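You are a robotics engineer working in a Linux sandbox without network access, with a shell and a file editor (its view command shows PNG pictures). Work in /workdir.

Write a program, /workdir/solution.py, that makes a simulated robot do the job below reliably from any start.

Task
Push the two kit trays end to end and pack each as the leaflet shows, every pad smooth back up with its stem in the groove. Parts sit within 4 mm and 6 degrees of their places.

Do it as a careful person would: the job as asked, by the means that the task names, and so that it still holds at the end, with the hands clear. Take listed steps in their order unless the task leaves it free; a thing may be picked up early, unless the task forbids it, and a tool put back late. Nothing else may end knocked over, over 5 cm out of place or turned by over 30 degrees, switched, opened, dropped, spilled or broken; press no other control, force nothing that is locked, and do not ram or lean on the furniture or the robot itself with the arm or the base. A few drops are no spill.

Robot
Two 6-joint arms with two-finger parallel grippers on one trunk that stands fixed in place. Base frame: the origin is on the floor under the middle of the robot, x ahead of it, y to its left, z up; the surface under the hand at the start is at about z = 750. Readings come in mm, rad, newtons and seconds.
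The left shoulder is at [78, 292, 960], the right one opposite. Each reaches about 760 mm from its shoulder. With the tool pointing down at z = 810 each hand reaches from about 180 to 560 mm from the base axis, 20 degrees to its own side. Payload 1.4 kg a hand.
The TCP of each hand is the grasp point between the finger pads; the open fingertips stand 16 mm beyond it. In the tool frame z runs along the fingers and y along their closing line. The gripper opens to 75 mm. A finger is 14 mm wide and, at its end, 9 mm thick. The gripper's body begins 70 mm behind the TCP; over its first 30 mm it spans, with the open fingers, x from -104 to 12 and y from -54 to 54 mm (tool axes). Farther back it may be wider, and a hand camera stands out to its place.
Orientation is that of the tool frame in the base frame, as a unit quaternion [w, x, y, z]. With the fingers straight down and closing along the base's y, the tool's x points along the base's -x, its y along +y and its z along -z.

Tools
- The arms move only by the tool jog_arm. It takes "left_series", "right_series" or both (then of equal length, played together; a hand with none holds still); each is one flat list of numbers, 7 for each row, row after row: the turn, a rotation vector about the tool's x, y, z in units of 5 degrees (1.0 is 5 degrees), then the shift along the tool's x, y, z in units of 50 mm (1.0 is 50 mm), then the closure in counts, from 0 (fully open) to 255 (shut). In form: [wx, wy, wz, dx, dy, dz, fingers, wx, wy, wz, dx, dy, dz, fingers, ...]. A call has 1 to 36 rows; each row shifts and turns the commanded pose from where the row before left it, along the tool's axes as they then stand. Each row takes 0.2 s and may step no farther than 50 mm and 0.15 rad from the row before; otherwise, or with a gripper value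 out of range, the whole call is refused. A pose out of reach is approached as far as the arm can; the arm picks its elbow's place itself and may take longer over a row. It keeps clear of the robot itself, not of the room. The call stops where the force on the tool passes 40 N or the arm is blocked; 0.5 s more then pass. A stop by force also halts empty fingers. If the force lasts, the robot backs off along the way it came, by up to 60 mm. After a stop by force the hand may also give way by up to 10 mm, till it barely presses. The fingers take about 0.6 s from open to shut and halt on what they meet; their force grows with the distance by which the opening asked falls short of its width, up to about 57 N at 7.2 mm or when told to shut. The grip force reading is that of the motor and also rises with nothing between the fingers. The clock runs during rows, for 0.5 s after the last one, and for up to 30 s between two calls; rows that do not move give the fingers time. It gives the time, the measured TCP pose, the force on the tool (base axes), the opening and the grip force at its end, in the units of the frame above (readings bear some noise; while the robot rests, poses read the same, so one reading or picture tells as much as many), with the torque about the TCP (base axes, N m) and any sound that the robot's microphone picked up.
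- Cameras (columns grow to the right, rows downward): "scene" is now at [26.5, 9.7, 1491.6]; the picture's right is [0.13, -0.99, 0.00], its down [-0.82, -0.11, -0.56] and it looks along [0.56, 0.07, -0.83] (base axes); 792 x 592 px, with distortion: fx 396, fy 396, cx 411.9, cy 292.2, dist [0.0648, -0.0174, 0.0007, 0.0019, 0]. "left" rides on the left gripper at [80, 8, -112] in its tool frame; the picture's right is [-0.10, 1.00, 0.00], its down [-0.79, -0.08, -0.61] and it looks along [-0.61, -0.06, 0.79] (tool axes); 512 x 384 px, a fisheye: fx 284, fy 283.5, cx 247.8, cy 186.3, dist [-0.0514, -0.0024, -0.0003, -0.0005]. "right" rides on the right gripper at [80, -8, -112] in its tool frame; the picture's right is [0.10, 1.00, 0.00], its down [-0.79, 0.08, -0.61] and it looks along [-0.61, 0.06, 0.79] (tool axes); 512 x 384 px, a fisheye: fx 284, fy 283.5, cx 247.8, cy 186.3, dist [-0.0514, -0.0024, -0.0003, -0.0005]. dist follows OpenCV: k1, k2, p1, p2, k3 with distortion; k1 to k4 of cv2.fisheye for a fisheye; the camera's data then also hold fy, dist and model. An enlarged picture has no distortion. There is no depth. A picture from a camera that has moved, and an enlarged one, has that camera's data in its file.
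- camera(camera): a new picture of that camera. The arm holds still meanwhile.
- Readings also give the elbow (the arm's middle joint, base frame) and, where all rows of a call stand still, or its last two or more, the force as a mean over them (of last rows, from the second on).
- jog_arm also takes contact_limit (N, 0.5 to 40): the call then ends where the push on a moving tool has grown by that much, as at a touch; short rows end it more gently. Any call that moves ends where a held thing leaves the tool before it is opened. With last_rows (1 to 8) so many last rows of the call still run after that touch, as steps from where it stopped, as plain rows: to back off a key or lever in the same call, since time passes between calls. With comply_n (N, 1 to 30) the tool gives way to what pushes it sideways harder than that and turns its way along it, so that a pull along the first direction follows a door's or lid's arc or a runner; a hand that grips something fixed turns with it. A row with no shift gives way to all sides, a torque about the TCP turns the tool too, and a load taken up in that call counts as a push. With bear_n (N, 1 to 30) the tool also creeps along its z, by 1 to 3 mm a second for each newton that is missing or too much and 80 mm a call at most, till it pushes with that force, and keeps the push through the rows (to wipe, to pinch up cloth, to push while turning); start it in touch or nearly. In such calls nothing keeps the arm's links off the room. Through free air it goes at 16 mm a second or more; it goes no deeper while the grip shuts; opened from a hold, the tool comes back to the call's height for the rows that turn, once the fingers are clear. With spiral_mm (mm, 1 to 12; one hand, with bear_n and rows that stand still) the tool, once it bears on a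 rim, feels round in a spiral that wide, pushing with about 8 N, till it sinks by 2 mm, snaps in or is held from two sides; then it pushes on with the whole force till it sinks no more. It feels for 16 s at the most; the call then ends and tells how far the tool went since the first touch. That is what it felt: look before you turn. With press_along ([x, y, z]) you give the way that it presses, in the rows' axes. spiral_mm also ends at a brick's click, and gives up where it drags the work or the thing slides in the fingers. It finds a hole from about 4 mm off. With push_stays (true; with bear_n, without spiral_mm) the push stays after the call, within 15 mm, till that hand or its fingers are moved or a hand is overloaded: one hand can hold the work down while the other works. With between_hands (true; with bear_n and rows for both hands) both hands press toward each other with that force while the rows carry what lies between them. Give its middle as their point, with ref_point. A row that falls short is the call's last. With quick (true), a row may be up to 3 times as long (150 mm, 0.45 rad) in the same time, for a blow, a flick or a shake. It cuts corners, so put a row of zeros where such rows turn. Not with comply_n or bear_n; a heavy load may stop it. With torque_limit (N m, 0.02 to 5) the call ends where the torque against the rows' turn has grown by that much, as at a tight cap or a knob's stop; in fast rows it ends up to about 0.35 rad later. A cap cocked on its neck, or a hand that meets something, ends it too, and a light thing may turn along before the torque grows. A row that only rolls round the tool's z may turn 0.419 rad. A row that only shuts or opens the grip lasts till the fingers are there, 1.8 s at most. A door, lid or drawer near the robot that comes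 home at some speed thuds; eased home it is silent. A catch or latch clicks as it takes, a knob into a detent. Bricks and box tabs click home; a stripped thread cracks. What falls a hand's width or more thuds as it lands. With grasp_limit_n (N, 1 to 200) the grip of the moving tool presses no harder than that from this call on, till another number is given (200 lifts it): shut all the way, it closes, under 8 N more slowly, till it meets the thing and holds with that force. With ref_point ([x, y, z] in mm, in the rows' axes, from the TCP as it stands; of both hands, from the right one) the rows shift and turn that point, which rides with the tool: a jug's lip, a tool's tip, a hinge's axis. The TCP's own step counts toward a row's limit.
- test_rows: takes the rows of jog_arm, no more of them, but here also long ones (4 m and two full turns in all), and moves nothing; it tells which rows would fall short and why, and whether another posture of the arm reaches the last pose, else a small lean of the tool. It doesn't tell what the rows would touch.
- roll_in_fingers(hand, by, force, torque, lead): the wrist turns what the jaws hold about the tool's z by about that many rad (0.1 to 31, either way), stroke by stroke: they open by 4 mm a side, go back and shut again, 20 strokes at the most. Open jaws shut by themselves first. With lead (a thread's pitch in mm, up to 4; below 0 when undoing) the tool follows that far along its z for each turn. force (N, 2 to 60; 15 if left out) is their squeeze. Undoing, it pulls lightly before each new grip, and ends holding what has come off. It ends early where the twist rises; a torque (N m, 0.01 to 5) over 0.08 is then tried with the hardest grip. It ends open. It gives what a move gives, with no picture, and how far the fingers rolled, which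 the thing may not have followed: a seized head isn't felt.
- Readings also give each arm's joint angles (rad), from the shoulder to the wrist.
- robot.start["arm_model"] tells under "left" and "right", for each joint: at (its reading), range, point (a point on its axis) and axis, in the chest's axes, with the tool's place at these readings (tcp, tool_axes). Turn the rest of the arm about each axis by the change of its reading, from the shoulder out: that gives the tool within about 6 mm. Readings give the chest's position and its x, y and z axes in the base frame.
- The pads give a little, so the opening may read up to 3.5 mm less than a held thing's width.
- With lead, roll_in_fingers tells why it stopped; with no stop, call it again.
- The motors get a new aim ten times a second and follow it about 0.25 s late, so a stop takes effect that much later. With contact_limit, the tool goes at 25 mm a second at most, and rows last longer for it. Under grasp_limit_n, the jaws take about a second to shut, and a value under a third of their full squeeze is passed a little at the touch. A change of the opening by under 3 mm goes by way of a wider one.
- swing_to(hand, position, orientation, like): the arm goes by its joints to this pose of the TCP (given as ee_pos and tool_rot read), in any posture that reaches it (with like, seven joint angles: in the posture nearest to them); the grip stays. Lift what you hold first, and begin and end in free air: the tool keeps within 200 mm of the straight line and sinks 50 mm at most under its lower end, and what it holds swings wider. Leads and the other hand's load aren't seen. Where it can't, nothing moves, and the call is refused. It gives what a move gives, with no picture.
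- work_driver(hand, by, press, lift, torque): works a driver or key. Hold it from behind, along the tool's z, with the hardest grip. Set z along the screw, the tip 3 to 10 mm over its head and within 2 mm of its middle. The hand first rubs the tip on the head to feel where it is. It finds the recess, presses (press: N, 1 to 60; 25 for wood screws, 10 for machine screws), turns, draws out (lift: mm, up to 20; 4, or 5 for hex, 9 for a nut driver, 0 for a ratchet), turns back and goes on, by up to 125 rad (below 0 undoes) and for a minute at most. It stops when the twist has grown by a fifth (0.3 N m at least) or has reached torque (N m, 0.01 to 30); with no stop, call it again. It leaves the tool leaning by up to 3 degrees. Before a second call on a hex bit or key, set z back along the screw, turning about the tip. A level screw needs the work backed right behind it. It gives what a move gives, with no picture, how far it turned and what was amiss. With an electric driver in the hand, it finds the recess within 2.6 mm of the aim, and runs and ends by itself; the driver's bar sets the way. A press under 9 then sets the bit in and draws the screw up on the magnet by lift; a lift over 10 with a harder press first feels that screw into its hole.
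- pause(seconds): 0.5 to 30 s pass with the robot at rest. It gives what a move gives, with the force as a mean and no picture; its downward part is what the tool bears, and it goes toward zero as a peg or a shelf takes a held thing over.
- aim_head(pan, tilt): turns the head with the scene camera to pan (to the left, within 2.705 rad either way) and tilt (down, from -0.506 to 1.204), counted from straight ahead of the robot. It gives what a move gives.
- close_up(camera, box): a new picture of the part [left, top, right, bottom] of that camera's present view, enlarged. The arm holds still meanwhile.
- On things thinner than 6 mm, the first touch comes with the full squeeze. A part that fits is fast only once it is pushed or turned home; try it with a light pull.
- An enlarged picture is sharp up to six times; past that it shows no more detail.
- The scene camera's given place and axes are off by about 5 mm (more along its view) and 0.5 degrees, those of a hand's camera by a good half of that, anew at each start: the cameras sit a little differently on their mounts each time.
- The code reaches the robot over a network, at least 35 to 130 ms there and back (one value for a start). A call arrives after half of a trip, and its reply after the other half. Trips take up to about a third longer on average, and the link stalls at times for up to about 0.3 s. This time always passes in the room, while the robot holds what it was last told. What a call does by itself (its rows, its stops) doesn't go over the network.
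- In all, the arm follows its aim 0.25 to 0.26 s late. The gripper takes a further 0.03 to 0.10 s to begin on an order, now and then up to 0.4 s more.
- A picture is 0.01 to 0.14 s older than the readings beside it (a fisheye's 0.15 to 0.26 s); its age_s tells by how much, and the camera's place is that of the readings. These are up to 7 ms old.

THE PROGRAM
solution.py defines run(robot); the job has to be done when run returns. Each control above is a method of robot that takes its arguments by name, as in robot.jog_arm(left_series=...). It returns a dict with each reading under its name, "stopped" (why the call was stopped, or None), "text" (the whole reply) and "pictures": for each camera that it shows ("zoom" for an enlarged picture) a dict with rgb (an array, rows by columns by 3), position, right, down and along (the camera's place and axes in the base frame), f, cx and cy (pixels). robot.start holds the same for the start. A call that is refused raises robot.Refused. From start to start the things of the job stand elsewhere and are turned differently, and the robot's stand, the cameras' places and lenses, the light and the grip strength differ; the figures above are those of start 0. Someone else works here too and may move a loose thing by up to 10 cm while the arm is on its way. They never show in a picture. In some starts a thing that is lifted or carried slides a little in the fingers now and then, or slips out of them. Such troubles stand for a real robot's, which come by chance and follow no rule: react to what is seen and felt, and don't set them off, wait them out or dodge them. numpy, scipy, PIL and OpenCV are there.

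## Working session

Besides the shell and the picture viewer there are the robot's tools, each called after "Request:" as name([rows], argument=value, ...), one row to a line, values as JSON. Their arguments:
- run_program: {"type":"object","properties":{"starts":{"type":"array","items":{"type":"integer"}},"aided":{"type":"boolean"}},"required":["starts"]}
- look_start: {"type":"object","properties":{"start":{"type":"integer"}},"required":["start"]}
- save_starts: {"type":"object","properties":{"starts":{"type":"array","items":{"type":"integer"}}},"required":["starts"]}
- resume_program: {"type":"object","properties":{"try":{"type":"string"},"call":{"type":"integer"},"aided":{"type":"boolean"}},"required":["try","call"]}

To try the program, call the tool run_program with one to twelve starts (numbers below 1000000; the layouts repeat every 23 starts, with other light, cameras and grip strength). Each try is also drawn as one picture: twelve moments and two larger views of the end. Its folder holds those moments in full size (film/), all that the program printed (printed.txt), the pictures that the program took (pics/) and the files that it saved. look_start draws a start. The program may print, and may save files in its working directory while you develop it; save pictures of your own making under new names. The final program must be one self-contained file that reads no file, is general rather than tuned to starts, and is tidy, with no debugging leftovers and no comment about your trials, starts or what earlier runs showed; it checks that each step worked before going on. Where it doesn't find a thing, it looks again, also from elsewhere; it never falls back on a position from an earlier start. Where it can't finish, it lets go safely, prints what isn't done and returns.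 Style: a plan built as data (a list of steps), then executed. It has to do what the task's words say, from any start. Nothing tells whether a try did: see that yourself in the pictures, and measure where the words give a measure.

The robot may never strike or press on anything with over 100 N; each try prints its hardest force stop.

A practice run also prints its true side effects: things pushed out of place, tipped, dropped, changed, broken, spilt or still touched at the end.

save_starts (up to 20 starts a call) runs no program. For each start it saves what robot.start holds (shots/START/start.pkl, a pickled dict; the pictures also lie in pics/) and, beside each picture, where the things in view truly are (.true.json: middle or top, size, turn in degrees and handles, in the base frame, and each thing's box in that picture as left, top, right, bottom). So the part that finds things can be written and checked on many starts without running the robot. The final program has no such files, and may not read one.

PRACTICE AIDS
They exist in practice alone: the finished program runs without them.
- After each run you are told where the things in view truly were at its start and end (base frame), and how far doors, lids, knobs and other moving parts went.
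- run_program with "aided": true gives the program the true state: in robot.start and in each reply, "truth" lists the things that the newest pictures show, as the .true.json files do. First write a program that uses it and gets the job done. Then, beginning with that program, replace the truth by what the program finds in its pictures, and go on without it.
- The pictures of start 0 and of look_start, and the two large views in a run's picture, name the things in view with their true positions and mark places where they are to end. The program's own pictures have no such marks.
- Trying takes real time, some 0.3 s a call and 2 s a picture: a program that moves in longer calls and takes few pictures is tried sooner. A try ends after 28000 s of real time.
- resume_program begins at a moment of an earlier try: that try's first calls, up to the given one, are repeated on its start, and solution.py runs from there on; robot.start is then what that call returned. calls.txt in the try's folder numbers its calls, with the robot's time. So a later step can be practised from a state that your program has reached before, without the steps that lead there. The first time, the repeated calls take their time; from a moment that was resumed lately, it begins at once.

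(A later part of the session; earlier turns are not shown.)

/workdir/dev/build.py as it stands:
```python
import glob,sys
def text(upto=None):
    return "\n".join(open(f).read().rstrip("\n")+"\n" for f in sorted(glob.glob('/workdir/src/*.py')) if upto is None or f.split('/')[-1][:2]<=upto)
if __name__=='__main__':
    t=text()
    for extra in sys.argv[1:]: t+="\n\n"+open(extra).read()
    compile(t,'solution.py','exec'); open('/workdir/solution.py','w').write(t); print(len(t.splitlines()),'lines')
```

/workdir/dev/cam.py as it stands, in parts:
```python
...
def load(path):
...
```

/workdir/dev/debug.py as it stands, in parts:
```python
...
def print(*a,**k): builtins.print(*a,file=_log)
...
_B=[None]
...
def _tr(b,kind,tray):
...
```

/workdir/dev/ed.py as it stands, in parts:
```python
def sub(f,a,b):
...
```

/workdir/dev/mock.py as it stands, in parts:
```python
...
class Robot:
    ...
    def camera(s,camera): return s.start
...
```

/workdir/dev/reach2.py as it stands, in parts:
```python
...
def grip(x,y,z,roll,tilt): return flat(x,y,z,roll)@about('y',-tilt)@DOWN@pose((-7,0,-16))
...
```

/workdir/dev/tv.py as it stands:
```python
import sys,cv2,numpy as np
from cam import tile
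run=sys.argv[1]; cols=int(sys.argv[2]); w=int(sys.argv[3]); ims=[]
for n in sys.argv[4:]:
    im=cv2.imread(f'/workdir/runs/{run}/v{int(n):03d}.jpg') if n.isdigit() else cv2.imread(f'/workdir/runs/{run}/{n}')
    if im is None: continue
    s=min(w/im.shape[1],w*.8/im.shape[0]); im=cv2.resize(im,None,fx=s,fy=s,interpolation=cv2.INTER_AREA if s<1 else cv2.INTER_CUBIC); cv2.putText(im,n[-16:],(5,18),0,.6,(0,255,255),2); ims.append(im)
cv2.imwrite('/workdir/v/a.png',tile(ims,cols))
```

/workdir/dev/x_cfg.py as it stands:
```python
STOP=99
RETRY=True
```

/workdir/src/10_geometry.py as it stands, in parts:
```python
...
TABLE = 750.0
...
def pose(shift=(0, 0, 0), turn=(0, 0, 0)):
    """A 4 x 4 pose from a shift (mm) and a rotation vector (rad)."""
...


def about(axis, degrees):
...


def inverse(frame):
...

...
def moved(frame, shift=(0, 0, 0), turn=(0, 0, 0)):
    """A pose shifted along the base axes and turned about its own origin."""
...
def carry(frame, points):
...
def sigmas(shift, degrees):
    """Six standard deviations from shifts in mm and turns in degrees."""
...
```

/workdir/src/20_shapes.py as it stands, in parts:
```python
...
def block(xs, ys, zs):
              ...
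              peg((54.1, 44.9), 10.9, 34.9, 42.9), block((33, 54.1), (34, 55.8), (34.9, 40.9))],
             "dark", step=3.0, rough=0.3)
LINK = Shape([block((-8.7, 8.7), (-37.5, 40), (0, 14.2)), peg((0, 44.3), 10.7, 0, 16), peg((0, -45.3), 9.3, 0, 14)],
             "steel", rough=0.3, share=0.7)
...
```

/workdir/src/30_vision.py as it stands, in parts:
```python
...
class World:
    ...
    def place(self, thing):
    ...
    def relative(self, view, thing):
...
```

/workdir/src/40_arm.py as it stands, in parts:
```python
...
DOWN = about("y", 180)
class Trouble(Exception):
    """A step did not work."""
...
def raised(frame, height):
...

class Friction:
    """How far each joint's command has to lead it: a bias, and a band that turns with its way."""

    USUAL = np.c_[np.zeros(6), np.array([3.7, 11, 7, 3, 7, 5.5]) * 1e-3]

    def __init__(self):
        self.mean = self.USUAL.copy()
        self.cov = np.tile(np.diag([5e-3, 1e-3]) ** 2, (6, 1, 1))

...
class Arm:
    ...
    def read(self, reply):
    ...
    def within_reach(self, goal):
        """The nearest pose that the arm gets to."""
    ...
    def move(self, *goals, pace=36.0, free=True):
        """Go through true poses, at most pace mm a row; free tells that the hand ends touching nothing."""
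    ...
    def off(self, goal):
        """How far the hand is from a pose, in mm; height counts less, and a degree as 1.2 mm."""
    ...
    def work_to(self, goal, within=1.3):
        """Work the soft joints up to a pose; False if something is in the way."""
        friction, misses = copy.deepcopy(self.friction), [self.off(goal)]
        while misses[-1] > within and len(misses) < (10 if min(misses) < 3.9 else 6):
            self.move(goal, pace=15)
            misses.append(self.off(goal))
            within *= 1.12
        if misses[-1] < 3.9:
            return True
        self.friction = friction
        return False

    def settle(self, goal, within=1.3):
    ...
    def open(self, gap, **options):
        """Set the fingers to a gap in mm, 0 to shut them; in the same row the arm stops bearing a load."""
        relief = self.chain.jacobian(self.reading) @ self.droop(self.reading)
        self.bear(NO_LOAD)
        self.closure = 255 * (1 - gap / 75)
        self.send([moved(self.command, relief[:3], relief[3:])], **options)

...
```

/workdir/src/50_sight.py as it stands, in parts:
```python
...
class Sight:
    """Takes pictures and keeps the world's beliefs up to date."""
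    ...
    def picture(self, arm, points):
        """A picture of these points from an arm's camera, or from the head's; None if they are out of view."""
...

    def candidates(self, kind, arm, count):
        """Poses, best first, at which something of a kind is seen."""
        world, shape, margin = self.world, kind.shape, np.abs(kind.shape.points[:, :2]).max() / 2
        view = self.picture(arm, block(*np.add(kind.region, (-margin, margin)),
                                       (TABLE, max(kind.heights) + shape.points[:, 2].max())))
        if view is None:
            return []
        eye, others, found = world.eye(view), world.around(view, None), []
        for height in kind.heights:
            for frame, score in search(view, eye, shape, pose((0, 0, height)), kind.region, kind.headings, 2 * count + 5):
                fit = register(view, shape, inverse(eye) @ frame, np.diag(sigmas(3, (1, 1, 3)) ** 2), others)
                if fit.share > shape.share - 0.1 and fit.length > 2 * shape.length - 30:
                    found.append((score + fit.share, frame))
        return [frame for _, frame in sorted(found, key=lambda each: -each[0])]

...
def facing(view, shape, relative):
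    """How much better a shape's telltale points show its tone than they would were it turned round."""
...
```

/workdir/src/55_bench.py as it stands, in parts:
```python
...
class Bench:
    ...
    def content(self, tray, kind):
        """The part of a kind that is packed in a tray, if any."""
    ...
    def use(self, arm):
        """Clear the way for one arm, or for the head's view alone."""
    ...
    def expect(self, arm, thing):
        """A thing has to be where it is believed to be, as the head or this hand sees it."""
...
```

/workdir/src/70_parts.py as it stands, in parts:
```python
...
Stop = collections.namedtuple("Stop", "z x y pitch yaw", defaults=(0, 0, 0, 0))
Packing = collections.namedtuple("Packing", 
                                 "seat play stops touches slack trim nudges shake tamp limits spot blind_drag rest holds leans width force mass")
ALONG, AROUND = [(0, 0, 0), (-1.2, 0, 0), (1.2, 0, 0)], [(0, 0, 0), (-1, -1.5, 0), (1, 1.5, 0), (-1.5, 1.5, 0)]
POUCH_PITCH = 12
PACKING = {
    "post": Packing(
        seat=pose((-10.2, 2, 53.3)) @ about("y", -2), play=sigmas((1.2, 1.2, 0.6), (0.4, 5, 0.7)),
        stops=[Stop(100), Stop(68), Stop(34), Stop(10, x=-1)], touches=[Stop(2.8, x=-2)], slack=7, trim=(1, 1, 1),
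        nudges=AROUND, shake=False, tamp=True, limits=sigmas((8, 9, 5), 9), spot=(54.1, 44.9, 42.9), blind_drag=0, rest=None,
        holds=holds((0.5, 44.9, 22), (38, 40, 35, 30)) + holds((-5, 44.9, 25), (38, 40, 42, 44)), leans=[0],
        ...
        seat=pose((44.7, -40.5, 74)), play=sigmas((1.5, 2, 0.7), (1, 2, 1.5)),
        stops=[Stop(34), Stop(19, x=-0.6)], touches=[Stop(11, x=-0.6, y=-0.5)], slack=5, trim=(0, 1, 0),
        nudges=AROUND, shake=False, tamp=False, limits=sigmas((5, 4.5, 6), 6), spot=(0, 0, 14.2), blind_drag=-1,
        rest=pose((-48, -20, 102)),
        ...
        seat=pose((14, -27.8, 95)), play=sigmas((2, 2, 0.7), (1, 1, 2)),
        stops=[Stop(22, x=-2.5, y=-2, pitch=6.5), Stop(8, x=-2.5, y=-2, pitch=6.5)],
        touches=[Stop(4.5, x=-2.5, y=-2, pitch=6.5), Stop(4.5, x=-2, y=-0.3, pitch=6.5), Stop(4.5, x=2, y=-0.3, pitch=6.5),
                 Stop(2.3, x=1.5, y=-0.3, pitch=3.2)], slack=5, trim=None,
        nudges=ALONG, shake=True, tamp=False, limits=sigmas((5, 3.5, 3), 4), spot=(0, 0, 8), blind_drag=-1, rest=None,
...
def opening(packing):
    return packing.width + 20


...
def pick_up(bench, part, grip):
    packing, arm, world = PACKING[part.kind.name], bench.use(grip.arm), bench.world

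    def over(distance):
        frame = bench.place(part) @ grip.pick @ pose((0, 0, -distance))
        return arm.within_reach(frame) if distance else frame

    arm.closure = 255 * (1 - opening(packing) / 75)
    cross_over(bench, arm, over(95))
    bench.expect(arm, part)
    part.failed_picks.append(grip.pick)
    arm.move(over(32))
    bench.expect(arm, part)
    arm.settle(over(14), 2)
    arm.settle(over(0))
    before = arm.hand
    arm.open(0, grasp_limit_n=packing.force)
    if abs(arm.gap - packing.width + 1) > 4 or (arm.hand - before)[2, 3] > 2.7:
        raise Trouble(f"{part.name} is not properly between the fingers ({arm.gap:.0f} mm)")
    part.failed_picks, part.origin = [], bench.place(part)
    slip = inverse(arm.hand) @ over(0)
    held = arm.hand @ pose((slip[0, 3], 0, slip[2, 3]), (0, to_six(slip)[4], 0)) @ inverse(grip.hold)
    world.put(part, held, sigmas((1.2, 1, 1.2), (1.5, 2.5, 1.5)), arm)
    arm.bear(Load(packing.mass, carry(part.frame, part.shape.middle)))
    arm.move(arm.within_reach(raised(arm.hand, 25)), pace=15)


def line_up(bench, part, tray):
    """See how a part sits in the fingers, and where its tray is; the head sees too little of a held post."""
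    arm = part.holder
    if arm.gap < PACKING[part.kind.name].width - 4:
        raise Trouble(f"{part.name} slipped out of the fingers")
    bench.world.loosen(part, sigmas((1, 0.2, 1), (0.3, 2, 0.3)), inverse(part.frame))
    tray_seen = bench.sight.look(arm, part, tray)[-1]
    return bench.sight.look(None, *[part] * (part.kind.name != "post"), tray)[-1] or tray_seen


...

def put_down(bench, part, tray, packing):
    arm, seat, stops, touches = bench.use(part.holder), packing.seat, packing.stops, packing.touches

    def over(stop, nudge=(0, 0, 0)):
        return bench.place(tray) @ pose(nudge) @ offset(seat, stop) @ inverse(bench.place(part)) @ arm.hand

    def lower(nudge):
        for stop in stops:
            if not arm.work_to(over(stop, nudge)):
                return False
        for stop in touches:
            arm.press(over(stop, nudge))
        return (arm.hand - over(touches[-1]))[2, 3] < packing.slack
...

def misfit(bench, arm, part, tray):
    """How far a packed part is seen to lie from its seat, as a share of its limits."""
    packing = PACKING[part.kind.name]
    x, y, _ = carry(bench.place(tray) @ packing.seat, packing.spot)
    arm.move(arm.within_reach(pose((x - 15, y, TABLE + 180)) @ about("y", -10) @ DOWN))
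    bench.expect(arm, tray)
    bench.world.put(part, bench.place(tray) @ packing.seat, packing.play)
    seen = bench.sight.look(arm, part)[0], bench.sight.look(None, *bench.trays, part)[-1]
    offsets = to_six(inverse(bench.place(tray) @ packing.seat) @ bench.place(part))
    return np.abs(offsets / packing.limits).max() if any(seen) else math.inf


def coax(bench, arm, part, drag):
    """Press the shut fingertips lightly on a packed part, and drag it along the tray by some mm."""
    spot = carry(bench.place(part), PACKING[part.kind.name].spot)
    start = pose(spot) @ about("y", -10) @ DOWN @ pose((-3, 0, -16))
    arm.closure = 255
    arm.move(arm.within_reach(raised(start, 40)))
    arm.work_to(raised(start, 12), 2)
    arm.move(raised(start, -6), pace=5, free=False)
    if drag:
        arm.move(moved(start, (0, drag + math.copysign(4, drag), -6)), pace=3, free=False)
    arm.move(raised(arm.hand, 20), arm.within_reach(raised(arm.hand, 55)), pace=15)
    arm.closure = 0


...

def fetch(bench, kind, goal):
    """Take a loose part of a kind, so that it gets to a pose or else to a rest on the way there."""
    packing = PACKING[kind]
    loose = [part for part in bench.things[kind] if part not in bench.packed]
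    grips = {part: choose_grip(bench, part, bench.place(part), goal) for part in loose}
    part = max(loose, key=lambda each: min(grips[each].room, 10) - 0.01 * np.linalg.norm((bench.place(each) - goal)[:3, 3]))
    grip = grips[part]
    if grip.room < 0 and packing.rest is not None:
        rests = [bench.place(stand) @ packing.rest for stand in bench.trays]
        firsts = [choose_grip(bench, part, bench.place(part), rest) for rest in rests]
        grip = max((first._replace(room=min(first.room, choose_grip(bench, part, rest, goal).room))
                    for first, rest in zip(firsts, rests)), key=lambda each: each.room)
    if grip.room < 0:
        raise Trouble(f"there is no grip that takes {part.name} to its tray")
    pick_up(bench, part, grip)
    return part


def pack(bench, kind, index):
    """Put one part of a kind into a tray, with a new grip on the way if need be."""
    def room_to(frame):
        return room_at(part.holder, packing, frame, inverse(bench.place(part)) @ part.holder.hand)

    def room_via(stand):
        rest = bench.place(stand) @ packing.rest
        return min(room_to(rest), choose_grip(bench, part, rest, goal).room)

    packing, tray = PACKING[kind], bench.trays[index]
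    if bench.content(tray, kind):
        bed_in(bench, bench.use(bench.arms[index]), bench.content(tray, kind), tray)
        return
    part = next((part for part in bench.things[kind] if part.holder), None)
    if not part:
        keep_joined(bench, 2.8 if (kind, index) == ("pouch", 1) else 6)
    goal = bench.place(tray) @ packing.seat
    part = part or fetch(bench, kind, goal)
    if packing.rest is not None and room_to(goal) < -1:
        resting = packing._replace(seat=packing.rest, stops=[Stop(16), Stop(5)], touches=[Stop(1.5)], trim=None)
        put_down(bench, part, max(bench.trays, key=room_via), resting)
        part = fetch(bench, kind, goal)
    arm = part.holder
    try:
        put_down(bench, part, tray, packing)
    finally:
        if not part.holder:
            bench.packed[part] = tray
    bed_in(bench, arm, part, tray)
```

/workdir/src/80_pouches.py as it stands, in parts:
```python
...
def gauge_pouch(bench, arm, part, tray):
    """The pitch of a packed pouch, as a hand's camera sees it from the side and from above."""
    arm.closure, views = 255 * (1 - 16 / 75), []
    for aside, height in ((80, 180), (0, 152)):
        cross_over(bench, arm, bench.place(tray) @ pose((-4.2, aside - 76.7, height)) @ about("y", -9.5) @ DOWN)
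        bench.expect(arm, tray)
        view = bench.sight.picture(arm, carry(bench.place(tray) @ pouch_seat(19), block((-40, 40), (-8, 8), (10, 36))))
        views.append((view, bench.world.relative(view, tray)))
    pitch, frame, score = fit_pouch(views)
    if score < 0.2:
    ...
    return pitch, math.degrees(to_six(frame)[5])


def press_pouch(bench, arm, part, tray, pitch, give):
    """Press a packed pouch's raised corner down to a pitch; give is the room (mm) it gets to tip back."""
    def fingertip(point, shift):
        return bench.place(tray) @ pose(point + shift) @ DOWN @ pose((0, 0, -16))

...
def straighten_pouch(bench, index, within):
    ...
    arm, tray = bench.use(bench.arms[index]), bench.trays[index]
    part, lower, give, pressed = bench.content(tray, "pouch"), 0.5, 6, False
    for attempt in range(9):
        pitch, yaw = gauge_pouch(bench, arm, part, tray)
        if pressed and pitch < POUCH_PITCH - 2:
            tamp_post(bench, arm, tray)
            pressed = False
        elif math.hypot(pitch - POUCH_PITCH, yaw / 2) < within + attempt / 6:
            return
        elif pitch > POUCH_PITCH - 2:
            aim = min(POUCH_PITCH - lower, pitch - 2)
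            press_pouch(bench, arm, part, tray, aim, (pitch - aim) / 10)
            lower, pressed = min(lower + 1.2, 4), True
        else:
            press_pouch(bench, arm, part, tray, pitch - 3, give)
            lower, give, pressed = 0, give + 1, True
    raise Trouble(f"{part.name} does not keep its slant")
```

```bash
cd /workdir; for f in $(grep -l "pouch . is not properly" runs/077*/log.txt); do echo $f; grep -B7 -A0 "pouch . is not properly" $f | cut -c1-150 | head -8;  grep -A16 "pouch . is not properly" $f | grep "pick\|open 0\|MOVED" | cut -c1-150 | head -3; done; awk '/^== 13/,/^== 14/' runs/077_start41/log.txt | grep -v "^  v" | cut -c1-170 | head -34
```

```text
runs/077_start35/log.txt
== 10 pack a pouch into the right tray call 499 t 615 real 1383 ROW [-0.8 -0.9 -0.5]
 pick pouch 1 right room 22 at [517.7, -442.4, 756.0, 0.5, -0.5, -88.2] grip [31.0, 0.0, 40.5, 0.0, 0.0, 0.0]
  v173 r pouch 1: True 0.60/0.91 L88 d=[3.0, 0.5, 0.4, 0.1, -0.4, -0.2]
  v174 r pouch 1: True 0.84 L88 d=[-0.3, -0.0, -0.1, -0.0, 0.0, 0.0]
  settle r x1 [-1.0, 0.4, -2.2, 0.2, 0.3, -0.1]
  settle r x5 [0.2, 0.1, 2.5, -0.1, -0.2, 0.0]
  open 0: gap 0.0 force 38.7 hand moved [3.8, -0.9, -0.6, -0.1, -0.7, -0.0]
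pack a pouch into the right tray: pouch 1 is not properly between the fingers (0 mm)
 pick pouch 1 right room 32 at [517.9, -442.8, 755.8, 0.5, -0.6, -88.3] grip [29.6, 0.0, 41.0, 0.0, -5.0, 0.0]
  open 0: gap 4.7 force 48.1 hand moved [1.3, -0.7, -0.1, 0.0, -0.3, -0.2]
runs/077_start36/log.txt
== 10 pack a pouch into the right tray call 455 t 575 real 1240 ROW [-0.4 -0.2 -0.3]
 pick pouch 1 right room 11 at [621.5, -479.3, 756.0, 0.6, -0.6, -85.1] grip [25.1, -4.5, 41.3, 14.8, -19.9, -2.6]
  v150 r pouch 1: True 0.85 L81 d=[-0.5, -0.5, -0.4, 0.0, -0.0, -0.1]
  v151 r pouch 1: True 0.47/0.96 L78 d=[-0.5, 1.3, -0.2, 0.1, -0.1, -0.3]
  settle r x1 [0.4, -0.4, 1.4, -0.2, 0.0, 0.0]
  settle r x3 [-0.4, 0.7, 2.0, -0.2, 0.3, -0.0]
  open 0: gap 0.0 force 2.7 hand moved [3.3, -2.7, 9.7, -0.6, -0.8, -0.0]
pack a pouch into the right tray: pouch 1 is not properly between the fingers (0 mm)
 pick pouch 1 right room 13 at [621.7, -479.2, 756.0, 0.3, -0.5, -85.5] grip [26.6, -5.3, 40.9, 17.9, -14.9, -2.4]
  open 0: gap 5.4 force 33.0 hand moved [-1.1, -0.5, 0.8, -0.2, 0.4, 0.2]
runs/077_start38/log.txt
== 10 pack a pouch into the right tray call 419 t 516 real 1122 ROW [-0.9 -1.3  0.3]
 pick pouch 1 right room 18 at [532.2, -391.7, 756.0, 0.5, -0.4, -84.1] grip [31.0, 0.0, 40.5, 0.0, 0.0, 0.0]
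  v149 r pouch 1: True 0.84 L87 d=[0.1, -0.5, -0.0, 0.0, -0.2, -0.3]
  v150 r pouch 1: True 0.93 L87 d=[-0.4, -0.3, -0.2, 0.0, -0.0, -0.0]
  settle r x1 [-1.3, 1.0, -1.7, 0.0, 0.3, -0.1]
  settle r x7 [-1.1, 0.5, 3.5, 0.1, 0.1, -0.1]
  open 0: gap 0.1 force 22.1 hand moved [6.1, -2.4, -0.3, -0.2, -1.5, 0.2]
pack a pouch into the right tray: pouch 1 is not properly between the fingers (0 mm)
 pick pouch 1 right room 29 at [532.2, -391.7, 756.1, 0.5, -0.7, -84.4] grip [29.6, 0.0, 41.0, 0.0, -5.0, 0.0]
  open 0: gap 5.1 force 34.3 hand moved [1.8, -0.2, -2.1, -0.1, -0.6, 0.0]
runs/077_start49/log.txt
== 9 pack a pouch into the left tray call 523 t 646 real 1436 ROW [-0.7 -0.3 -0.3]
 pick pouch 2 right room 17 at [580.4, -424.5, 756.0, 0.5, -0.3, -82.8] grip [25.1, -0.9, 41.9, 3.0, -20.0, -0.5]
  v185 r pouch 2: True 0.81 L77 d=[0.5, 3.9, 0.3, 0.3, -0.1, 0.0]
  v186 r pouch 2: True 0.93 L75 d=[-0.1, -1.0, -0.1, 0.0, -0.0, 0.0]
  settle r x3 [1.0, -0.3, -0.2, -0.1, 0.1, 0.2]
  settle r x5 [-0.8, 0.2, -0.6, 0.0, -0.0, -0.0]
  open 0: gap 4.8 force 41.5 hand moved [1.1, -0.3, 3.2, -0.1, -0.3, -0.0]
pack a pouch into the left tray: pouch 2 is not properly between the fingers (5 mm)
 pick pouch 2 right room 22 at [581.1, -424.7, 755.7, 0.7, -0.6, -82.8] grip [26.6, -1.8, 41.7, 6.0, -15.0, -0.8]
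  open 0: gap 4.5 force 50.7 hand moved [0.7, -1.4, 0.3, 0.2, -0.1, 0.1]
== 13 pack a cable into the left tray call 591 t 725 real 1624 ROW [-2.8 -0.7 -0.1]
 pick cable 1 right room 21 at [471.0, -306.2, 756.0, 0.8, -0.5, -94.3] grip [2.6, 0.5, 18.9, 0.0, -5.0, 0.0]
  settle r x1 [-0.6, -1.1, -0.5, 0.1, -0.1, 0.2]
  settle r x1 [-0.3, 0.6, 0.0, 0.1, 0.1, 0.1]
  open 0: gap 17.0 force 24.0 hand moved [-0.3, -0.2, -1.2, -0.3, 0.1, -0.2]
  lifted gap 17.0 F [ 0.  -0.2 -0.8] lead [  3.  -17.4  -7.    4.9   3.5   4.6] bias [ 6.  -2.9 -0.8  1.4  0.8  4.6] band [ 4.5 14.3  8.1  4.6  5.7  4.3]
    belief cable true [ 11. -27. 150.] belief err [-0.6 -0.4  0.8] yaw -1.0 tilt 0 z [142. 159.]
  settle r x1 [1.3, -1.0, 1.3, -0.1, 0.2, 0.1]
    belief cable true [ 15. -27. 127.] belief err [-0.1 -0.3  0.5] yaw 0.0 tilt 1 z [118. 136.]
  settle r x2 [0.2, -0.5, -0.5, -0.1, 0.0, -0.1]
  settle r x5 [1.8, 0.5, 1.3, 0.3, -0.5, -0.0]
  press r x3 [1.3, 1.0, 3.6, 0.2, -0.7, 0.0] F [-2.5 -2.3  7.3]
  release at [1.5, 1.1, 5.1, 0.3, -0.7, 0.0] F [-2.5 -2.3  7.3]
    before cable true [ 16. -25. 116.] belief err [-1.1 -0.9 -0.9] yaw 0.0 tilt 1 z [106. 126.]
    after cable true [ 16. -25. 116.] belief err [-2.5 -2.  -6. ] yaw 0.0 tilt 5 z [105. 126.]
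  open 22: gap 22.2 force 0.2 hand moved [-0.4, 0.1, -0.8, 0.0, 0.2, 0.0]
 pick cable 1 left room 21 at [446.5, -114.7, 852.8, 0.2, 0.0, -0.6] grip [-6.4, 1.7, 19.5, -3.9, -35.0, 1.2]
  settle l x1 [-1.5, -0.1, -0.9, 0.1, 0.1, -0.2]
  settle l x1 [-0.8, 0.1, -0.5, 0.0, 0.1, 0.1]
  open 0: gap 18.0 force 21.1 hand moved [3.0, -3.9, 0.6, -0.8, -0.3, -0.0]
  lifted gap 2.4 F [-7.7  9.8 -2.5] lead [ -4.4  17.4 -16.5   9.5  -1.2  -5.5] bias [ -0.5   6.2 -14.    5.1   0.8  -1.3] band [ 4.1 13.6  8.6  3.8  7.4  5.1]
  STOPPED stopped in row 1 (left hand): the held thing left the tool; the commanded pose is now the measured one
  REPLY 630 stopped in row 1 (left hand) the held thing left the tool; the commanded pose is now the measured one
pack a cable into the left tray: the left arm was stopped (stopped in row 1 (left hand): the held thing left the tool; the commanded pose is now the measured one)
  MOVED call 632 kit cable bundle [ 456. -114.  866.] -> [ 462. -126.  865.] yaw 1.0 tilt 5 z [854.0, 875.0]
VISION missed 1 cable head
VISION wrong cable 1 96 -1
 pick cable 1 left room 9 at [459.6, -129.2, 852.2, 1.4, 0.3, 2.2] grip [-6.4, 2.9, 19.4, -7.7, -34.9, 2.4]
  settle l x1 [-0.5, 0.7, 1.8, 0.0, -0.3, -0.2]
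  settle l x3 [0.0, 0.1, -0.5, 0.0, 0.1, -0.2]
  open 0: gap 15.0 force 23.8 hand moved [2.3, -2.5, 4.8, -0.8, -0.6, 0.1]
pack a cable into the left tray: cable 1 is not properly between the fingers (15 mm)
  open 21: gap 21.1 force 0.0 hand moved [-0.4, 1.5, -0.4, 0.4, 0.2, -0.0]
VISION missed 1 cable head
```

```bash
cd /workdir; awk '$1>=421 && $1<=446' runs/077_start38/moves.txt | cut -c1-150; python dev/tv.py 077_start38 2 500 149 150
```

```text
422 t524.0 r rows 4 q [-0.32, 1.06, 0.0, 0.83, 1.24, 1.56, 1.09] p [532.6, -415.9, 830.0] gap 25.9 F [-8.1, 2.8, -0.4] 
424 t525.5 r rows 3 q [-0.32, 1.07, 0.0, 0.89, 1.18, 1.56, 1.1] p [530.8, -415.0, 811.2] gap 25.9 F [-0.1, -0.7, 1.6] 
425 t526.7 r rows 3 q [-0.33, 1.08, 0.0, 0.89, 1.17, 1.56, 1.09] p [530.4, -415.8, 803.3] gap 25.4 F [-3.0, 2.1, 5.1] 
426 t527.6 r rows 2 q [-0.33, 1.08, 0.0, 0.89, 1.16, 1.56, 1.09] p [530.5, -414.9, 803.2] gap 25.4 F [2.4, -1.6, 6.5] 
427 t528.6 r rows 2 q [-0.33, 1.08, 0.0, 0.89, 1.16, 1.56, 1.09] p [530.4, -415.4, 803.1] gap 25.4 F [2.3, -0.7, 7.0] 
428 t529.6 r rows 2 q [-0.33, 1.08, 0.0, 0.89, 1.16, 1.56, 1.09] p [530.6, -415.8, 802.7] gap 25.4 F [0.5, -0.4, 6.3] 
429 t530.5 r rows 2 q [-0.33, 1.08, 0.0, 0.89, 1.16, 1.56, 1.09] p [530.7, -415.5, 802.6] gap 25.3 F [-1.4, 0.8, 6.5] 
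430 t531.5 r rows 2 q [-0.33, 1.08, 0.0, 0.91, 1.15, 1.56, 1.09] p [531.0, -415.9, 802.3] gap 25.3 F [2.4, 0.2, 7.6] 
431 t532.5 r rows 2 q [-0.33, 1.08, 0.0, 0.9, 1.15, 1.56, 1.09] p [531.2, -415.6, 802.4] gap 25.4 F [-8.8, 2.4, 4.1] 
432 t534.2 r rows 2 q [-0.33, 1.08, 0.0, 0.9, 1.13, 1.55, 1.09] p [537.4, -418.0, 802.1] gap 0.1 F [-2.4, 1.0, 4.5] 
433 t539.4 r rows 23 q [-1.06, 0.0, 0.0, 1.74, 1.14, 1.51, -0.24] p [201.6, -554.9, 997.5] gap 0.1 F [0.2, -1.4, 0.7] 
437 t544.7 r rows 17 q [-0.28, 0.96, 0.0, 0.74, 1.4, 1.64, 1.14] p [530.4, -406.2, 898.6] gap 25.8 F [5.2, -2.1, 1.4] 
439 t546.6 r rows 4 q [-0.29, 1.0, 0.0, 0.94, 1.16, 1.63, 1.13] p [532.5, -409.6, 826.6] gap 25.8 F [1.1, 0.0, 1.4] 
441 t548.0 r rows 3 q [-0.3, 1.01, 0.0, 0.98, 1.1, 1.64, 1.12] p [532.5, -413.3, 811.0] gap 25.8 F [1.7, 0.1, 1.6] 
442 t549.2 r rows 3 q [-0.3, 1.03, 0.0, 0.99, 1.07, 1.63, 1.12] p [533.3, -414.3, 799.3] gap 25.8 F [-0.5, -0.5, 0.3] 
443 t551.2 r rows 2 q [-0.3, 1.03, 0.0, 1.0, 1.05, 1.63, 1.12] p [535.1, -414.5, 797.2] gap 5.1 F [2.2, -0.8, 1.8] 
444 t552.6 r rows 4 q [-0.3, 1.01, 0.0, 0.96, 1.11, 1.63, 1.12] p [533.6, -413.9, 815.8] gap 5.1 F [-0.7, 0.4, -2.1] 
445 t559.5 r rows 31 q [0.42, 0.23, 0.0, 1.78, 1.0, 1.61, 0.35] p [346.2, -161.5, 923.7] gap 5.1 F [3.7, 1.7, 0.4] 
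```

View /workdir/v/a.png

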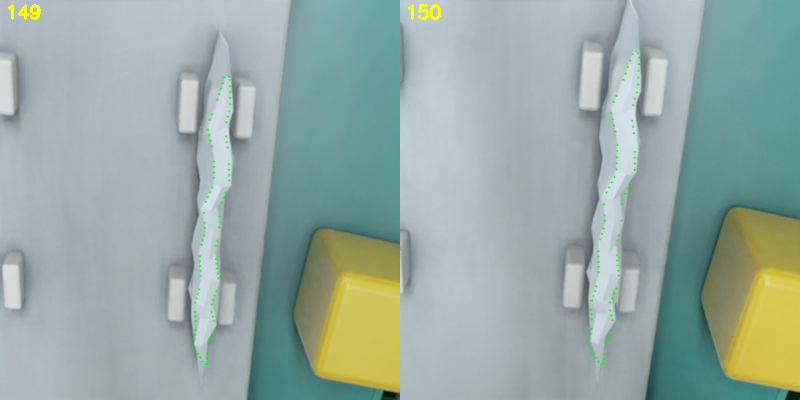

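```bash
cd /workdir; python - <<E
import json,glob,collections
import numpy as np
names=collections.Counter()
for n in range(23):
    fs=glob.glob(f'shots/{n}/**/*scene*.true.json',recursive=True)
    if not fs: continue
    T=json.load(open(fs[0])); T=T if isinstance(T,list) else T.get('things',T)
    if n==0: print([ (t['name']) for t in T]); print(T[0])
    P=[t for t in T if 'pouch' in t['name'] and t['name'].startswith('kit')]
    O=[t for t in T if not t['name'].startswith('kit') and t['centre'][1]<-300 and t['centre'][0]>450]
    print(n,[(p['centre'][:2]) for p in P],[(o['name'],o['centre'],o.get('size')) for o in O if 'board' not in o['name']][:2])
E
```

```text
['kit post', 'kit link arm', 'kit charging pad', 'kit screw pouch', 'kit cable bundle', 'kit tray', 'kit post', 'kit link arm', 'kit charging pad', 'kit screw pouch', 'kit cable bundle', 'kit tray', 'small parts board', 'pad rest', 'post rest']
{'name': 'kit post', 'centre': [618.0, 200.0, 804.0], 'size': [92.0, 107.0, 199.0], 'yaw': 0.0, 'tilt': 90, 'foot_top_z': [753.0, 854.0], 'box': [320, 203, 408, 262]}
0 [[575.0, -334.0], [625.0, -329.0]] []
1 [[526.0, -425.0], [576.0, -427.0]] []
2 [[524.0, -542.0], [574.0, -542.0]] []
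3 [[591.0, -417.0], [641.0, -410.0]] []
4 [[576.0, -387.0], [626.0, -387.0]] []
5 [[491.0, -481.0], [541.0, -485.0]] []
6 [[525.0, -441.0], [575.0, -439.0]] []
7 [[477.0, -494.0], [526.0, -498.0]] []
8 [[529.0, -492.0], [578.0, -501.0]] []
9 [[524.0, -338.0], [574.0, -335.0]] []
10 [[569.0, -343.0], [619.0, -342.0]] []
11 [[531.0, -532.0], [580.0, -540.0]] []
12 [[477.0, -437.0], [527.0, -433.0]] []
13 [[574.0, -477.0], [624.0, -472.0]] []
14 [[546.0, -399.0], [596.0, -401.0]] []
15 [[484.0, -392.0], [534.0, -387.0]] []
16 [[593.0, -355.0], [643.0, -355.0]] []
17 [[593.0, -355.0], [643.0, -355.0]] []
18 [[581.0, -310.0], [631.0, -313.0]] []
19 [[584.0, -386.0], [634.0, -386.0]] []
20 [[531.0, -433.0], [581.0, -435.0]] []
21 [[582.0, -379.0], [631.0, -387.0]] []
22 [[574.0, -469.0], [624.0, -469.0]] []
```

```bash
cd /workdir/dev; python - <<'EOF'
from ed import sub
P='src/70_parts.py'
sub(P,'''"seat play stops touches slack trim nudges shake tamp limits spot blind_drag rest holds leans width force mass")''','''"seat play stops touches slack trim nudges shake limits spot blind_drag rest holds leans width force mass")''')
s=open('/workdir/'+P).read().replace(' tamp=True,','').replace(' tamp=False,',''); open('/workdir/'+P,'w').write(s)
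sub(P,'''stops=[Stop(34), Stop(19, x=-0.6)], touches=[Stop(11, x=-0.6, y=-0.5)], slack=5, trim=(0, 1, 0),''',
 '''stops=[Stop(34, x=0.8, y=-3.5), Stop(24, x=0.8, y=-3.5)], touches=[Stop(19, x=0.8, y=-1)], slack=4, trim=(0, 1, 0),''')
sub(P,'limits=sigmas((5, 4.5, 6), 6)','limits=sigmas((5.5, 3.2, 6), 6)')
sub(P,'''        stops=[Stop(22, x=-2.5, y=-2, pitch=6.5), Stop(8, x=-2.5, y=-2, pitch=6.5)],
        touches=[Stop(4.5, x=-2.5, y=-2, pitch=6.5), Stop(4.5, x=-2, y=-0.3, pitch=6.5), Stop(4.5, x=2, y=-0.3, pitch=6.5),
                 Stop(2.3, x=1.5, y=-0.3, pitch=3.2)], slack=5, trim=None,''',
'''        stops=[Stop(z, x=-2.5, y=-1.1, pitch=6.5) for z in (22, 8)],
        touches=[Stop(3.7, x=-2.5, y=-1.1, pitch=6.5), Stop(3.7, x=2, y=-0.3, pitch=6.5), Stop(1.7, x=1.5, y=-0.3, pitch=3.2)],
        slack=5.5, trim=None,''')
sub(P,'return packing.width + 20','return packing.width + min(20, 2 * packing.width)')
sub(P,'''    def over(distance):
        frame = bench.place(part) @ grip.pick @ pose((0, 0, -distance))
        return arm.within_reach(frame) if distance else frame

    arm.closure = 255 * (1 - opening(packing) / 75)
''','''    def over(distance, aside=0):
        frame = bench.place(part) @ grip.pick @ pose((0, aside, -distance))
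        return arm.within_reach(frame) if distance else frame

    def straddle(number, share, aside):
        """Lower the fingers on both sides of the part; narrower and to one side they miss what stands beside it."""
        spare = (opening(packing) - packing.width) * share
        arm.closure = closure(packing.width + spare)
        arm.settle(over(14, aside * spare), 2)
        return arm.work_to(over(0, aside * spare)) and (arm.hand - over(0))[2, 3] < 2 + number / 2

    arm.closure = closure(opening(packing))
''')
sub(P,'''    arm.settle(over(14), 2)
    arm.settle(over(0))
    before = arm.hand''','''    if part.fell_at is not None and not bench.sight.sees_upright(arm, part):
        raise Trouble(f"{part.name} has rolled over")
    if not any(straddle(number, *way) for number, way in enumerate(((1, 0), (0.65, 0), (0.6, 1 / 3), (0.6, -1 / 3)))):
        raise Trouble(f"the fingers do not get round {part.name}")
    before = arm.hand''')
a=open('/workdir/'+P).read(); i=a.index('def coax('); j=a.index('def fetch(')
a=a[:i]+'''def pointing(arm, point, tilt):
    """A hand's attitude for touching a point: tilted as told, or more if only that reaches it."""
    attitudes = [about("y", -each) @ DOWN for each in range(tilt, 35, 5)]
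    return next((each for each in attitudes if arm.spare(pose(point) @ each @ pose((0, 0, -16))) > 9), attitudes[-1])


def coax(arm, spot, drag=(0, 0)):
    """Press the shut fingertips lightly on a spot and drag them; returns how far above it they came to rest."""
    start = pose(spot) @ pointing(arm, spot, 10) @ pose((-3, 0, -16))
    arm.closure = 255
    arm.move(arm.within_reach(raised(start, 30)))
    arm.work_to(raised(start, 12), 2)
    arm.move(raised(start, -6), pace=5, free=False)
    height = (arm.hand - start)[2, 3]
    if any(drag):
        arm.move(moved(start, (*drag, -6)), pace=3, free=False)
    arm.move(raised(arm.hand, 20), arm.within_reach(raised(arm.hand, 55)), pace=15)
    arm.closure = 0
    return height


def tamp_post(bench, arm, tray):
    """A packed post can roll so that its eye stays in the air: press that down."""
    packing = PACKING["post"]
    coax(arm, carry(bench.place(tray) @ packing.seat, packing.spot))


def level_pad(bench, arm, tray):
    """A packed pad's edge can stay on the tray's rim: feel for that, and draw it off."""
    near, far = (carry(bench.place(tray) @ PACKING["pad"].seat, (x, 0, 8)) for x in (-25, 40))
    for side in (-7, 7, -10, 10, None):
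        rise = coax(arm, far) - coax(arm, near)
        if abs(rise) < 2:
            return
        if side:
            coax(arm, far if rise > 0 else near, (-math.copysign(10, rise), side))
    print("a pad does not feel level")


def bed_in(bench, arm, part, tray):
    """See that a packed part lies in its seat, and help it there if it doesn't."""
    packing, helps = PACKING[part.kind.name], {"post": tamp_post, "pad": level_pad}
    if packing.limits is None:
        return
    if part.kind.name in helps:
        helps[part.kind.name](bench, arm, tray)
    for attempt in range(4):
        if misfit(bench, arm, part, tray) < 1:
            return
        here, there = (carry(frame, packing.spot) for frame in (bench.place(part), bench.place(tray) @ packing.seat))
        drag = (there - here)[1] if abs(there - here)[1] > 0.1 else packing.blind_drag
        if attempt < 3:
            coax(arm, here, (0, drag + math.copysign(4 + attempt, drag) if packing.blind_drag else 0))
    print(f"{part.name} is not seen to lie exactly in its place")


'''+a[j:]
open('/workdir/'+P,'w').write(a)

A='src/40_arm.py'
sub(A,'''class Friction:''','''def closure(gap):
    """The gripper's count for a gap in mm."""
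    return 255 * (1 - gap / 75)


class Friction:''')
sub(A,'self.closure = 255 * (1 - gap / 75)','self.closure = closure(gap)')
sub(A,'(10 if min(misses) < 3.9 else 6)','(10 if min(misses) < 3.9 else 6 if min(misses) < 13 else 3)')

Q='src/80_pouches.py'
sub(Q,'255 * (1 - 16 / 75), []','closure(16), []')
sub(Q,'return bench.place(tray) @ pose(point + shift) @ DOWN @ pose((0, 0, -16))','return bench.place(tray) @ pose(point + shift) @ attitude @ pose((0, 0, -16))')
sub(Q,'''    arm.closure = 255
    arm.move(fingertip(start''','''    arm.closure, attitude = 255, pointing(arm, carry(bench.place(tray), end), 0)
    arm.move(fingertip(start''')
sub(Q,'''    part, lower, give, pressed = bench.content(tray, "pouch"), 0.5, 6, False
    for attempt in range(9):
        pitch, yaw = gauge_pouch(bench, arm, part, tray)
        if pressed and pitch < POUCH_PITCH - 2:
            tamp_post(bench, arm, tray)
            pressed = False
        elif math.hypot(pitch - POUCH_PITCH, yaw / 2) < within + attempt / 6:
            return
        elif pitch > POUCH_PITCH - 2:
            aim = min(POUCH_PITCH - lower, pitch - 2)
            press_pouch(bench, arm, part, tray, aim, (pitch - aim) / 10)
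            lower, pressed = min(lower + 1.2, 4), True
        else:
            press_pouch(bench, arm, part, tray, pitch - 3, give)
            lower, give, pressed = 0, give + 1, True
''','''    part, aim, give, pressed = bench.content(tray, "pouch"), POUCH_PITCH + 2, 6, False
    for attempt in range(9):
        pitch, yaw = gauge_pouch(bench, arm, part, tray)
        if pressed:
            aim -= np.clip(0.6 * (pitch - POUCH_PITCH), -2, 2)
        if pressed and pitch < POUCH_PITCH - 2.5:
            tamp_post(bench, arm, tray)
            pressed = False
        elif math.hypot(pitch - POUCH_PITCH, yaw / 2) < within + attempt / 6:
            return
        elif pitch > POUCH_PITCH - 2:
            press_pouch(bench, arm, part, tray, min(aim, pitch - 1), max(pitch - aim, 2) / 10)
            pressed = True
        else:
            press_pouch(bench, arm, part, tray, pitch - 3, give)
            give, pressed = give + 1, True
''')
sub('src/20_shapes.py','''             "dark", step=3.0, rough=0.3)
LINK''','''             "dark", step=3.0, rough=0.3, telltale=block((42, 45, 48), (39, 45, 51), [41]))
LINK''')
sub('src/50_sight.py','''    def candidates(self''','''    def sees_upright(self, arm, thing):
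        """Whether a thing's telltale, if it has one, shows where it should."""
        if thing.shape.telltale is None:
            return True
        view = self.picture(arm, carry(self.world.place(thing), thing.shape.points))
        return facing(view, thing.shape, self.world.relative(view, thing)) > 0.4

    def candidates(self''')
EOF
cd ..; grep -n "255 \* (1" src/*.py; grep -n "coax\|tamp" dev/*.py | grep -v "^dev/x_" | head
cat > dev/x_force.py <<'EOF'
_coax=coax
def coax(arm,spot,drag=(0,0)):
    h=_coax(arm,spot,drag); b=_B[0]; t=min(b.trays,key=lambda t:np.linalg.norm(b.place(t)[:3,3]-spot))
    if _rb[0].truth: _rb[0].camera(camera='scene')
    p=carry(inverse(b.place(t)),spot); k='pad' if p[2]>101 else 'post' if 30<p[1]<60 else 'link' if p[1]<0 else 'cable'
    print(f' COAX {k} {arm.side[0]} X{p[0]:.0f} drag {drag[0]:.0f},{drag[1]:.0f} h {h:.1f}',_tr(b,k,t)); return h
_su=Sight.sees_upright
def _sup(self,arm,thing):
    r=_su(self,arm,thing); print(' UPRIGHT',thing.name,r); return r
Sight.sees_upright=_sup
_facing=facing
EOF
cat dev/x_force.py >> dev/debug.py
cat > dev/x_force.py <<'EOF'
_put3=put_down
def put_down(bench,part,tray,packing):
    if part.kind.name=='pad' and tray is bench.trays[0]:
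        y=(-2.5,2,0)[int(bench.place(tray)[0,3])%3]
        packing=packing._replace(stops=[Stop(22,x=3.2,y=y),Stop(12,x=3.2,y=y)],touches=[Stop(8,x=3.2,y=y,pitch=1)],shake=False,slack=9)
    _put3(bench,part,tray,packing)
_pu3=pick_up
def pick_up(bench,part,grip):
    if part.kind.name in('post','pad'):
        _e=bench.expect
        def e(arm,thing):
            _e(arm,thing)
            v=bench.sight.picture(arm,carry(bench.place(thing),thing.shape.points)); print(' FACING',thing.name,'%.2f'%facing(v,thing.shape,bench.world.relative(v,thing)))
        bench.expect=e
    try: _pu3(bench,part,grip)
    finally: bench.__dict__.pop('expect',None)
EOF
echo "STOP=99; RETRY=True" > dev/x_cfg.py; python dev/build.py dev/debug.py dev/x_cfg.py dev/x_force.py; cd dev; timeout 500 python mock.py 3 2>&1 | tail -8
```

```text
src/40_arm.py:22:    return 255 * (1 - gap / 75)
src/60_trays.py:112:    arm.closure = 255 * (1 - 62 / 75)
2155 lines
3 calls 281 rows 2245 p p p p p p post:l23/38 post:r27/38 link:r14/8 link:r14/24 link:r32/12 pad:l42/30 pad:l16/45 
   FAIL pack a pad into the right tray: the left arm can't reach there @pack:324>bed_in:267>level_pad:253>coax:233>work_to:197
 pouch:r11/20 pouch:r15/20 skip skip cable:r17/30 cable:l29/20 cable:r38/20 skip skip skip skip
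```

```bash
cd /workdir/dev; python - <<'EOF'
from ed import sub
P='src/70_parts.py'
sub(P,'''def misfit(bench, arm, part, tray):
    """How far a packed part is seen to lie from its seat, as a share of its limits."""
    packing = PACKING[part.kind.name]
    x, y, _ = carry(bench.place(tray) @ packing.seat, packing.spot)
    arm.move(arm.within_reach(pose((x - 15, y, TABLE + 180)) @ about("y", -10) @ DOWN))
    bench.expect(arm, tray)
''','''def hover(bench, arm, tray, packing):
    """Bring a hand over a seat, and see the tray from there."""
    x, y, _ = carry(bench.place(tray) @ packing.seat, packing.spot)
    arm.closure = 0
    arm.move(arm.within_reach(pose((x - 15, y, TABLE + 180)) @ about("y", -10) @ DOWN))
    bench.expect(arm, tray)


def misfit(bench, arm, part, tray):
    """How far a packed part is seen to lie from its seat, as a share of its limits."""
    packing = PACKING[part.kind.name]
    hover(bench, arm, tray, packing)
''')
sub(P,'''pace=15)
    arm.closure = 0
    return height''','''pace=15)
    return height''')
sub(P,'''def bed_in(bench, arm, part, tray):
    """See that a packed part lies in its seat, and help it there if it doesn't."""
    packing, helps = PACKING[part.kind.name], {"post": tamp_post, "pad": level_pad}
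    if packing.limits is None:
        return
    if part.kind.name in helps:
        helps[part.kind.name](bench, arm, tray)
''','''def bed_in(bench, kind, index):
    """See that a packed part lies in its seat, and help it there if it doesn't."""
    packing, helps = PACKING[kind], {"post": tamp_post, "pad": level_pad}
    arm, tray = bench.use(bench.arms[index]), bench.trays[index]
    part = bench.content(tray, kind)
    if kind in helps:
        hover(bench, arm, tray, packing)
        helps[kind](bench, arm, tray)
''')
sub(P,'''    if bench.content(tray, kind):
        bed_in(bench, bench.use(bench.arms[index]), bench.content(tray, kind), tray)
        return
''','''    if bench.content(tray, kind):
        return
''')
sub(P,'''    arm = part.holder
    try:
        put_down(bench, part, tray, packing)
    finally:
        if not part.holder:
            bench.packed[part] = tray
    bed_in(bench, arm, part, tray)''','''    try:
        put_down(bench, part, tray, packing)
    finally:
        if not part.holder:
            bench.packed[part] = tray''')
a=open('/workdir/'+P).read()
a=a.replace('def pack(bench, kind, index):','def put_in(bench, kind, index):')+'''

def pack(bench, kind, index):
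    put_in(bench, kind, index)
    if PACKING[kind].limits is not None:
        bed_in(bench, kind, index)
'''
open('/workdir/'+P,'w').write(a.replace('\n\n\n\n','\n\n\n'))
sub('src/60_trays.py','255 * (1 - 62 / 75)','closure(62)')
EOF
cd ..; tail -42 src/70_parts.py | head -12; python dev/build.py dev/debug.py dev/x_cfg.py dev/x_force.py; cd dev; for n in 3 13 5; do (timeout 500 python mock.py $n 2>&1 | tail -4 | cut -c1-250) & done; wait
```

```text
        rests = [bench.place(stand) @ packing.rest for stand in bench.trays]
        firsts = [choose_grip(bench, part, bench.place(part), rest) for rest in rests]
        grip = max((first._replace(room=min(first.room, choose_grip(bench, part, rest, goal).room))
                    for first, rest in zip(firsts, rests)), key=lambda each: each.room)
    if grip.room < 0:
        raise Trouble(f"there is no grip that takes {part.name} to its tray")
    pick_up(bench, part, grip)
    return part


def put_in(bench, kind, index):
    """Put one part of a kind into a tray, with a new grip on the way if need be."""
2164 lines
5 calls 262 rows 2046 p p p p p post:l22/30 post:r22/30 link:r13/8 link:r17/12 pad:l21/12 pad:l14/30 pouch:r28/-0 pouch:r12/20 skip skip cable:r24/20 cable:l29/20 cable:r93/20 skip skip skip skip
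13 calls 280 rows 2156 p p p p p p post:l23/38 post:r31/38 link:r13/8 link:l13/24 link:r34/12 pad:l73/30 pad:l23/50 pouch:r11/20 pouch:r16/20 skip skip cable:r24/35 cable:l29/20 cable:r26/20 skip skip skip skip
3 calls 295 rows 2377 p p p p p p post:l23/38 post:r27/38 link:r14/8 link:r14/24 link:r32/12 pad:l42/30 pad:l16/45 pouch:r11/20 pouch:r15/20 skip skip cable:r17/30 cable:l29/20 cable:r38/20 skip skip skip skip
```

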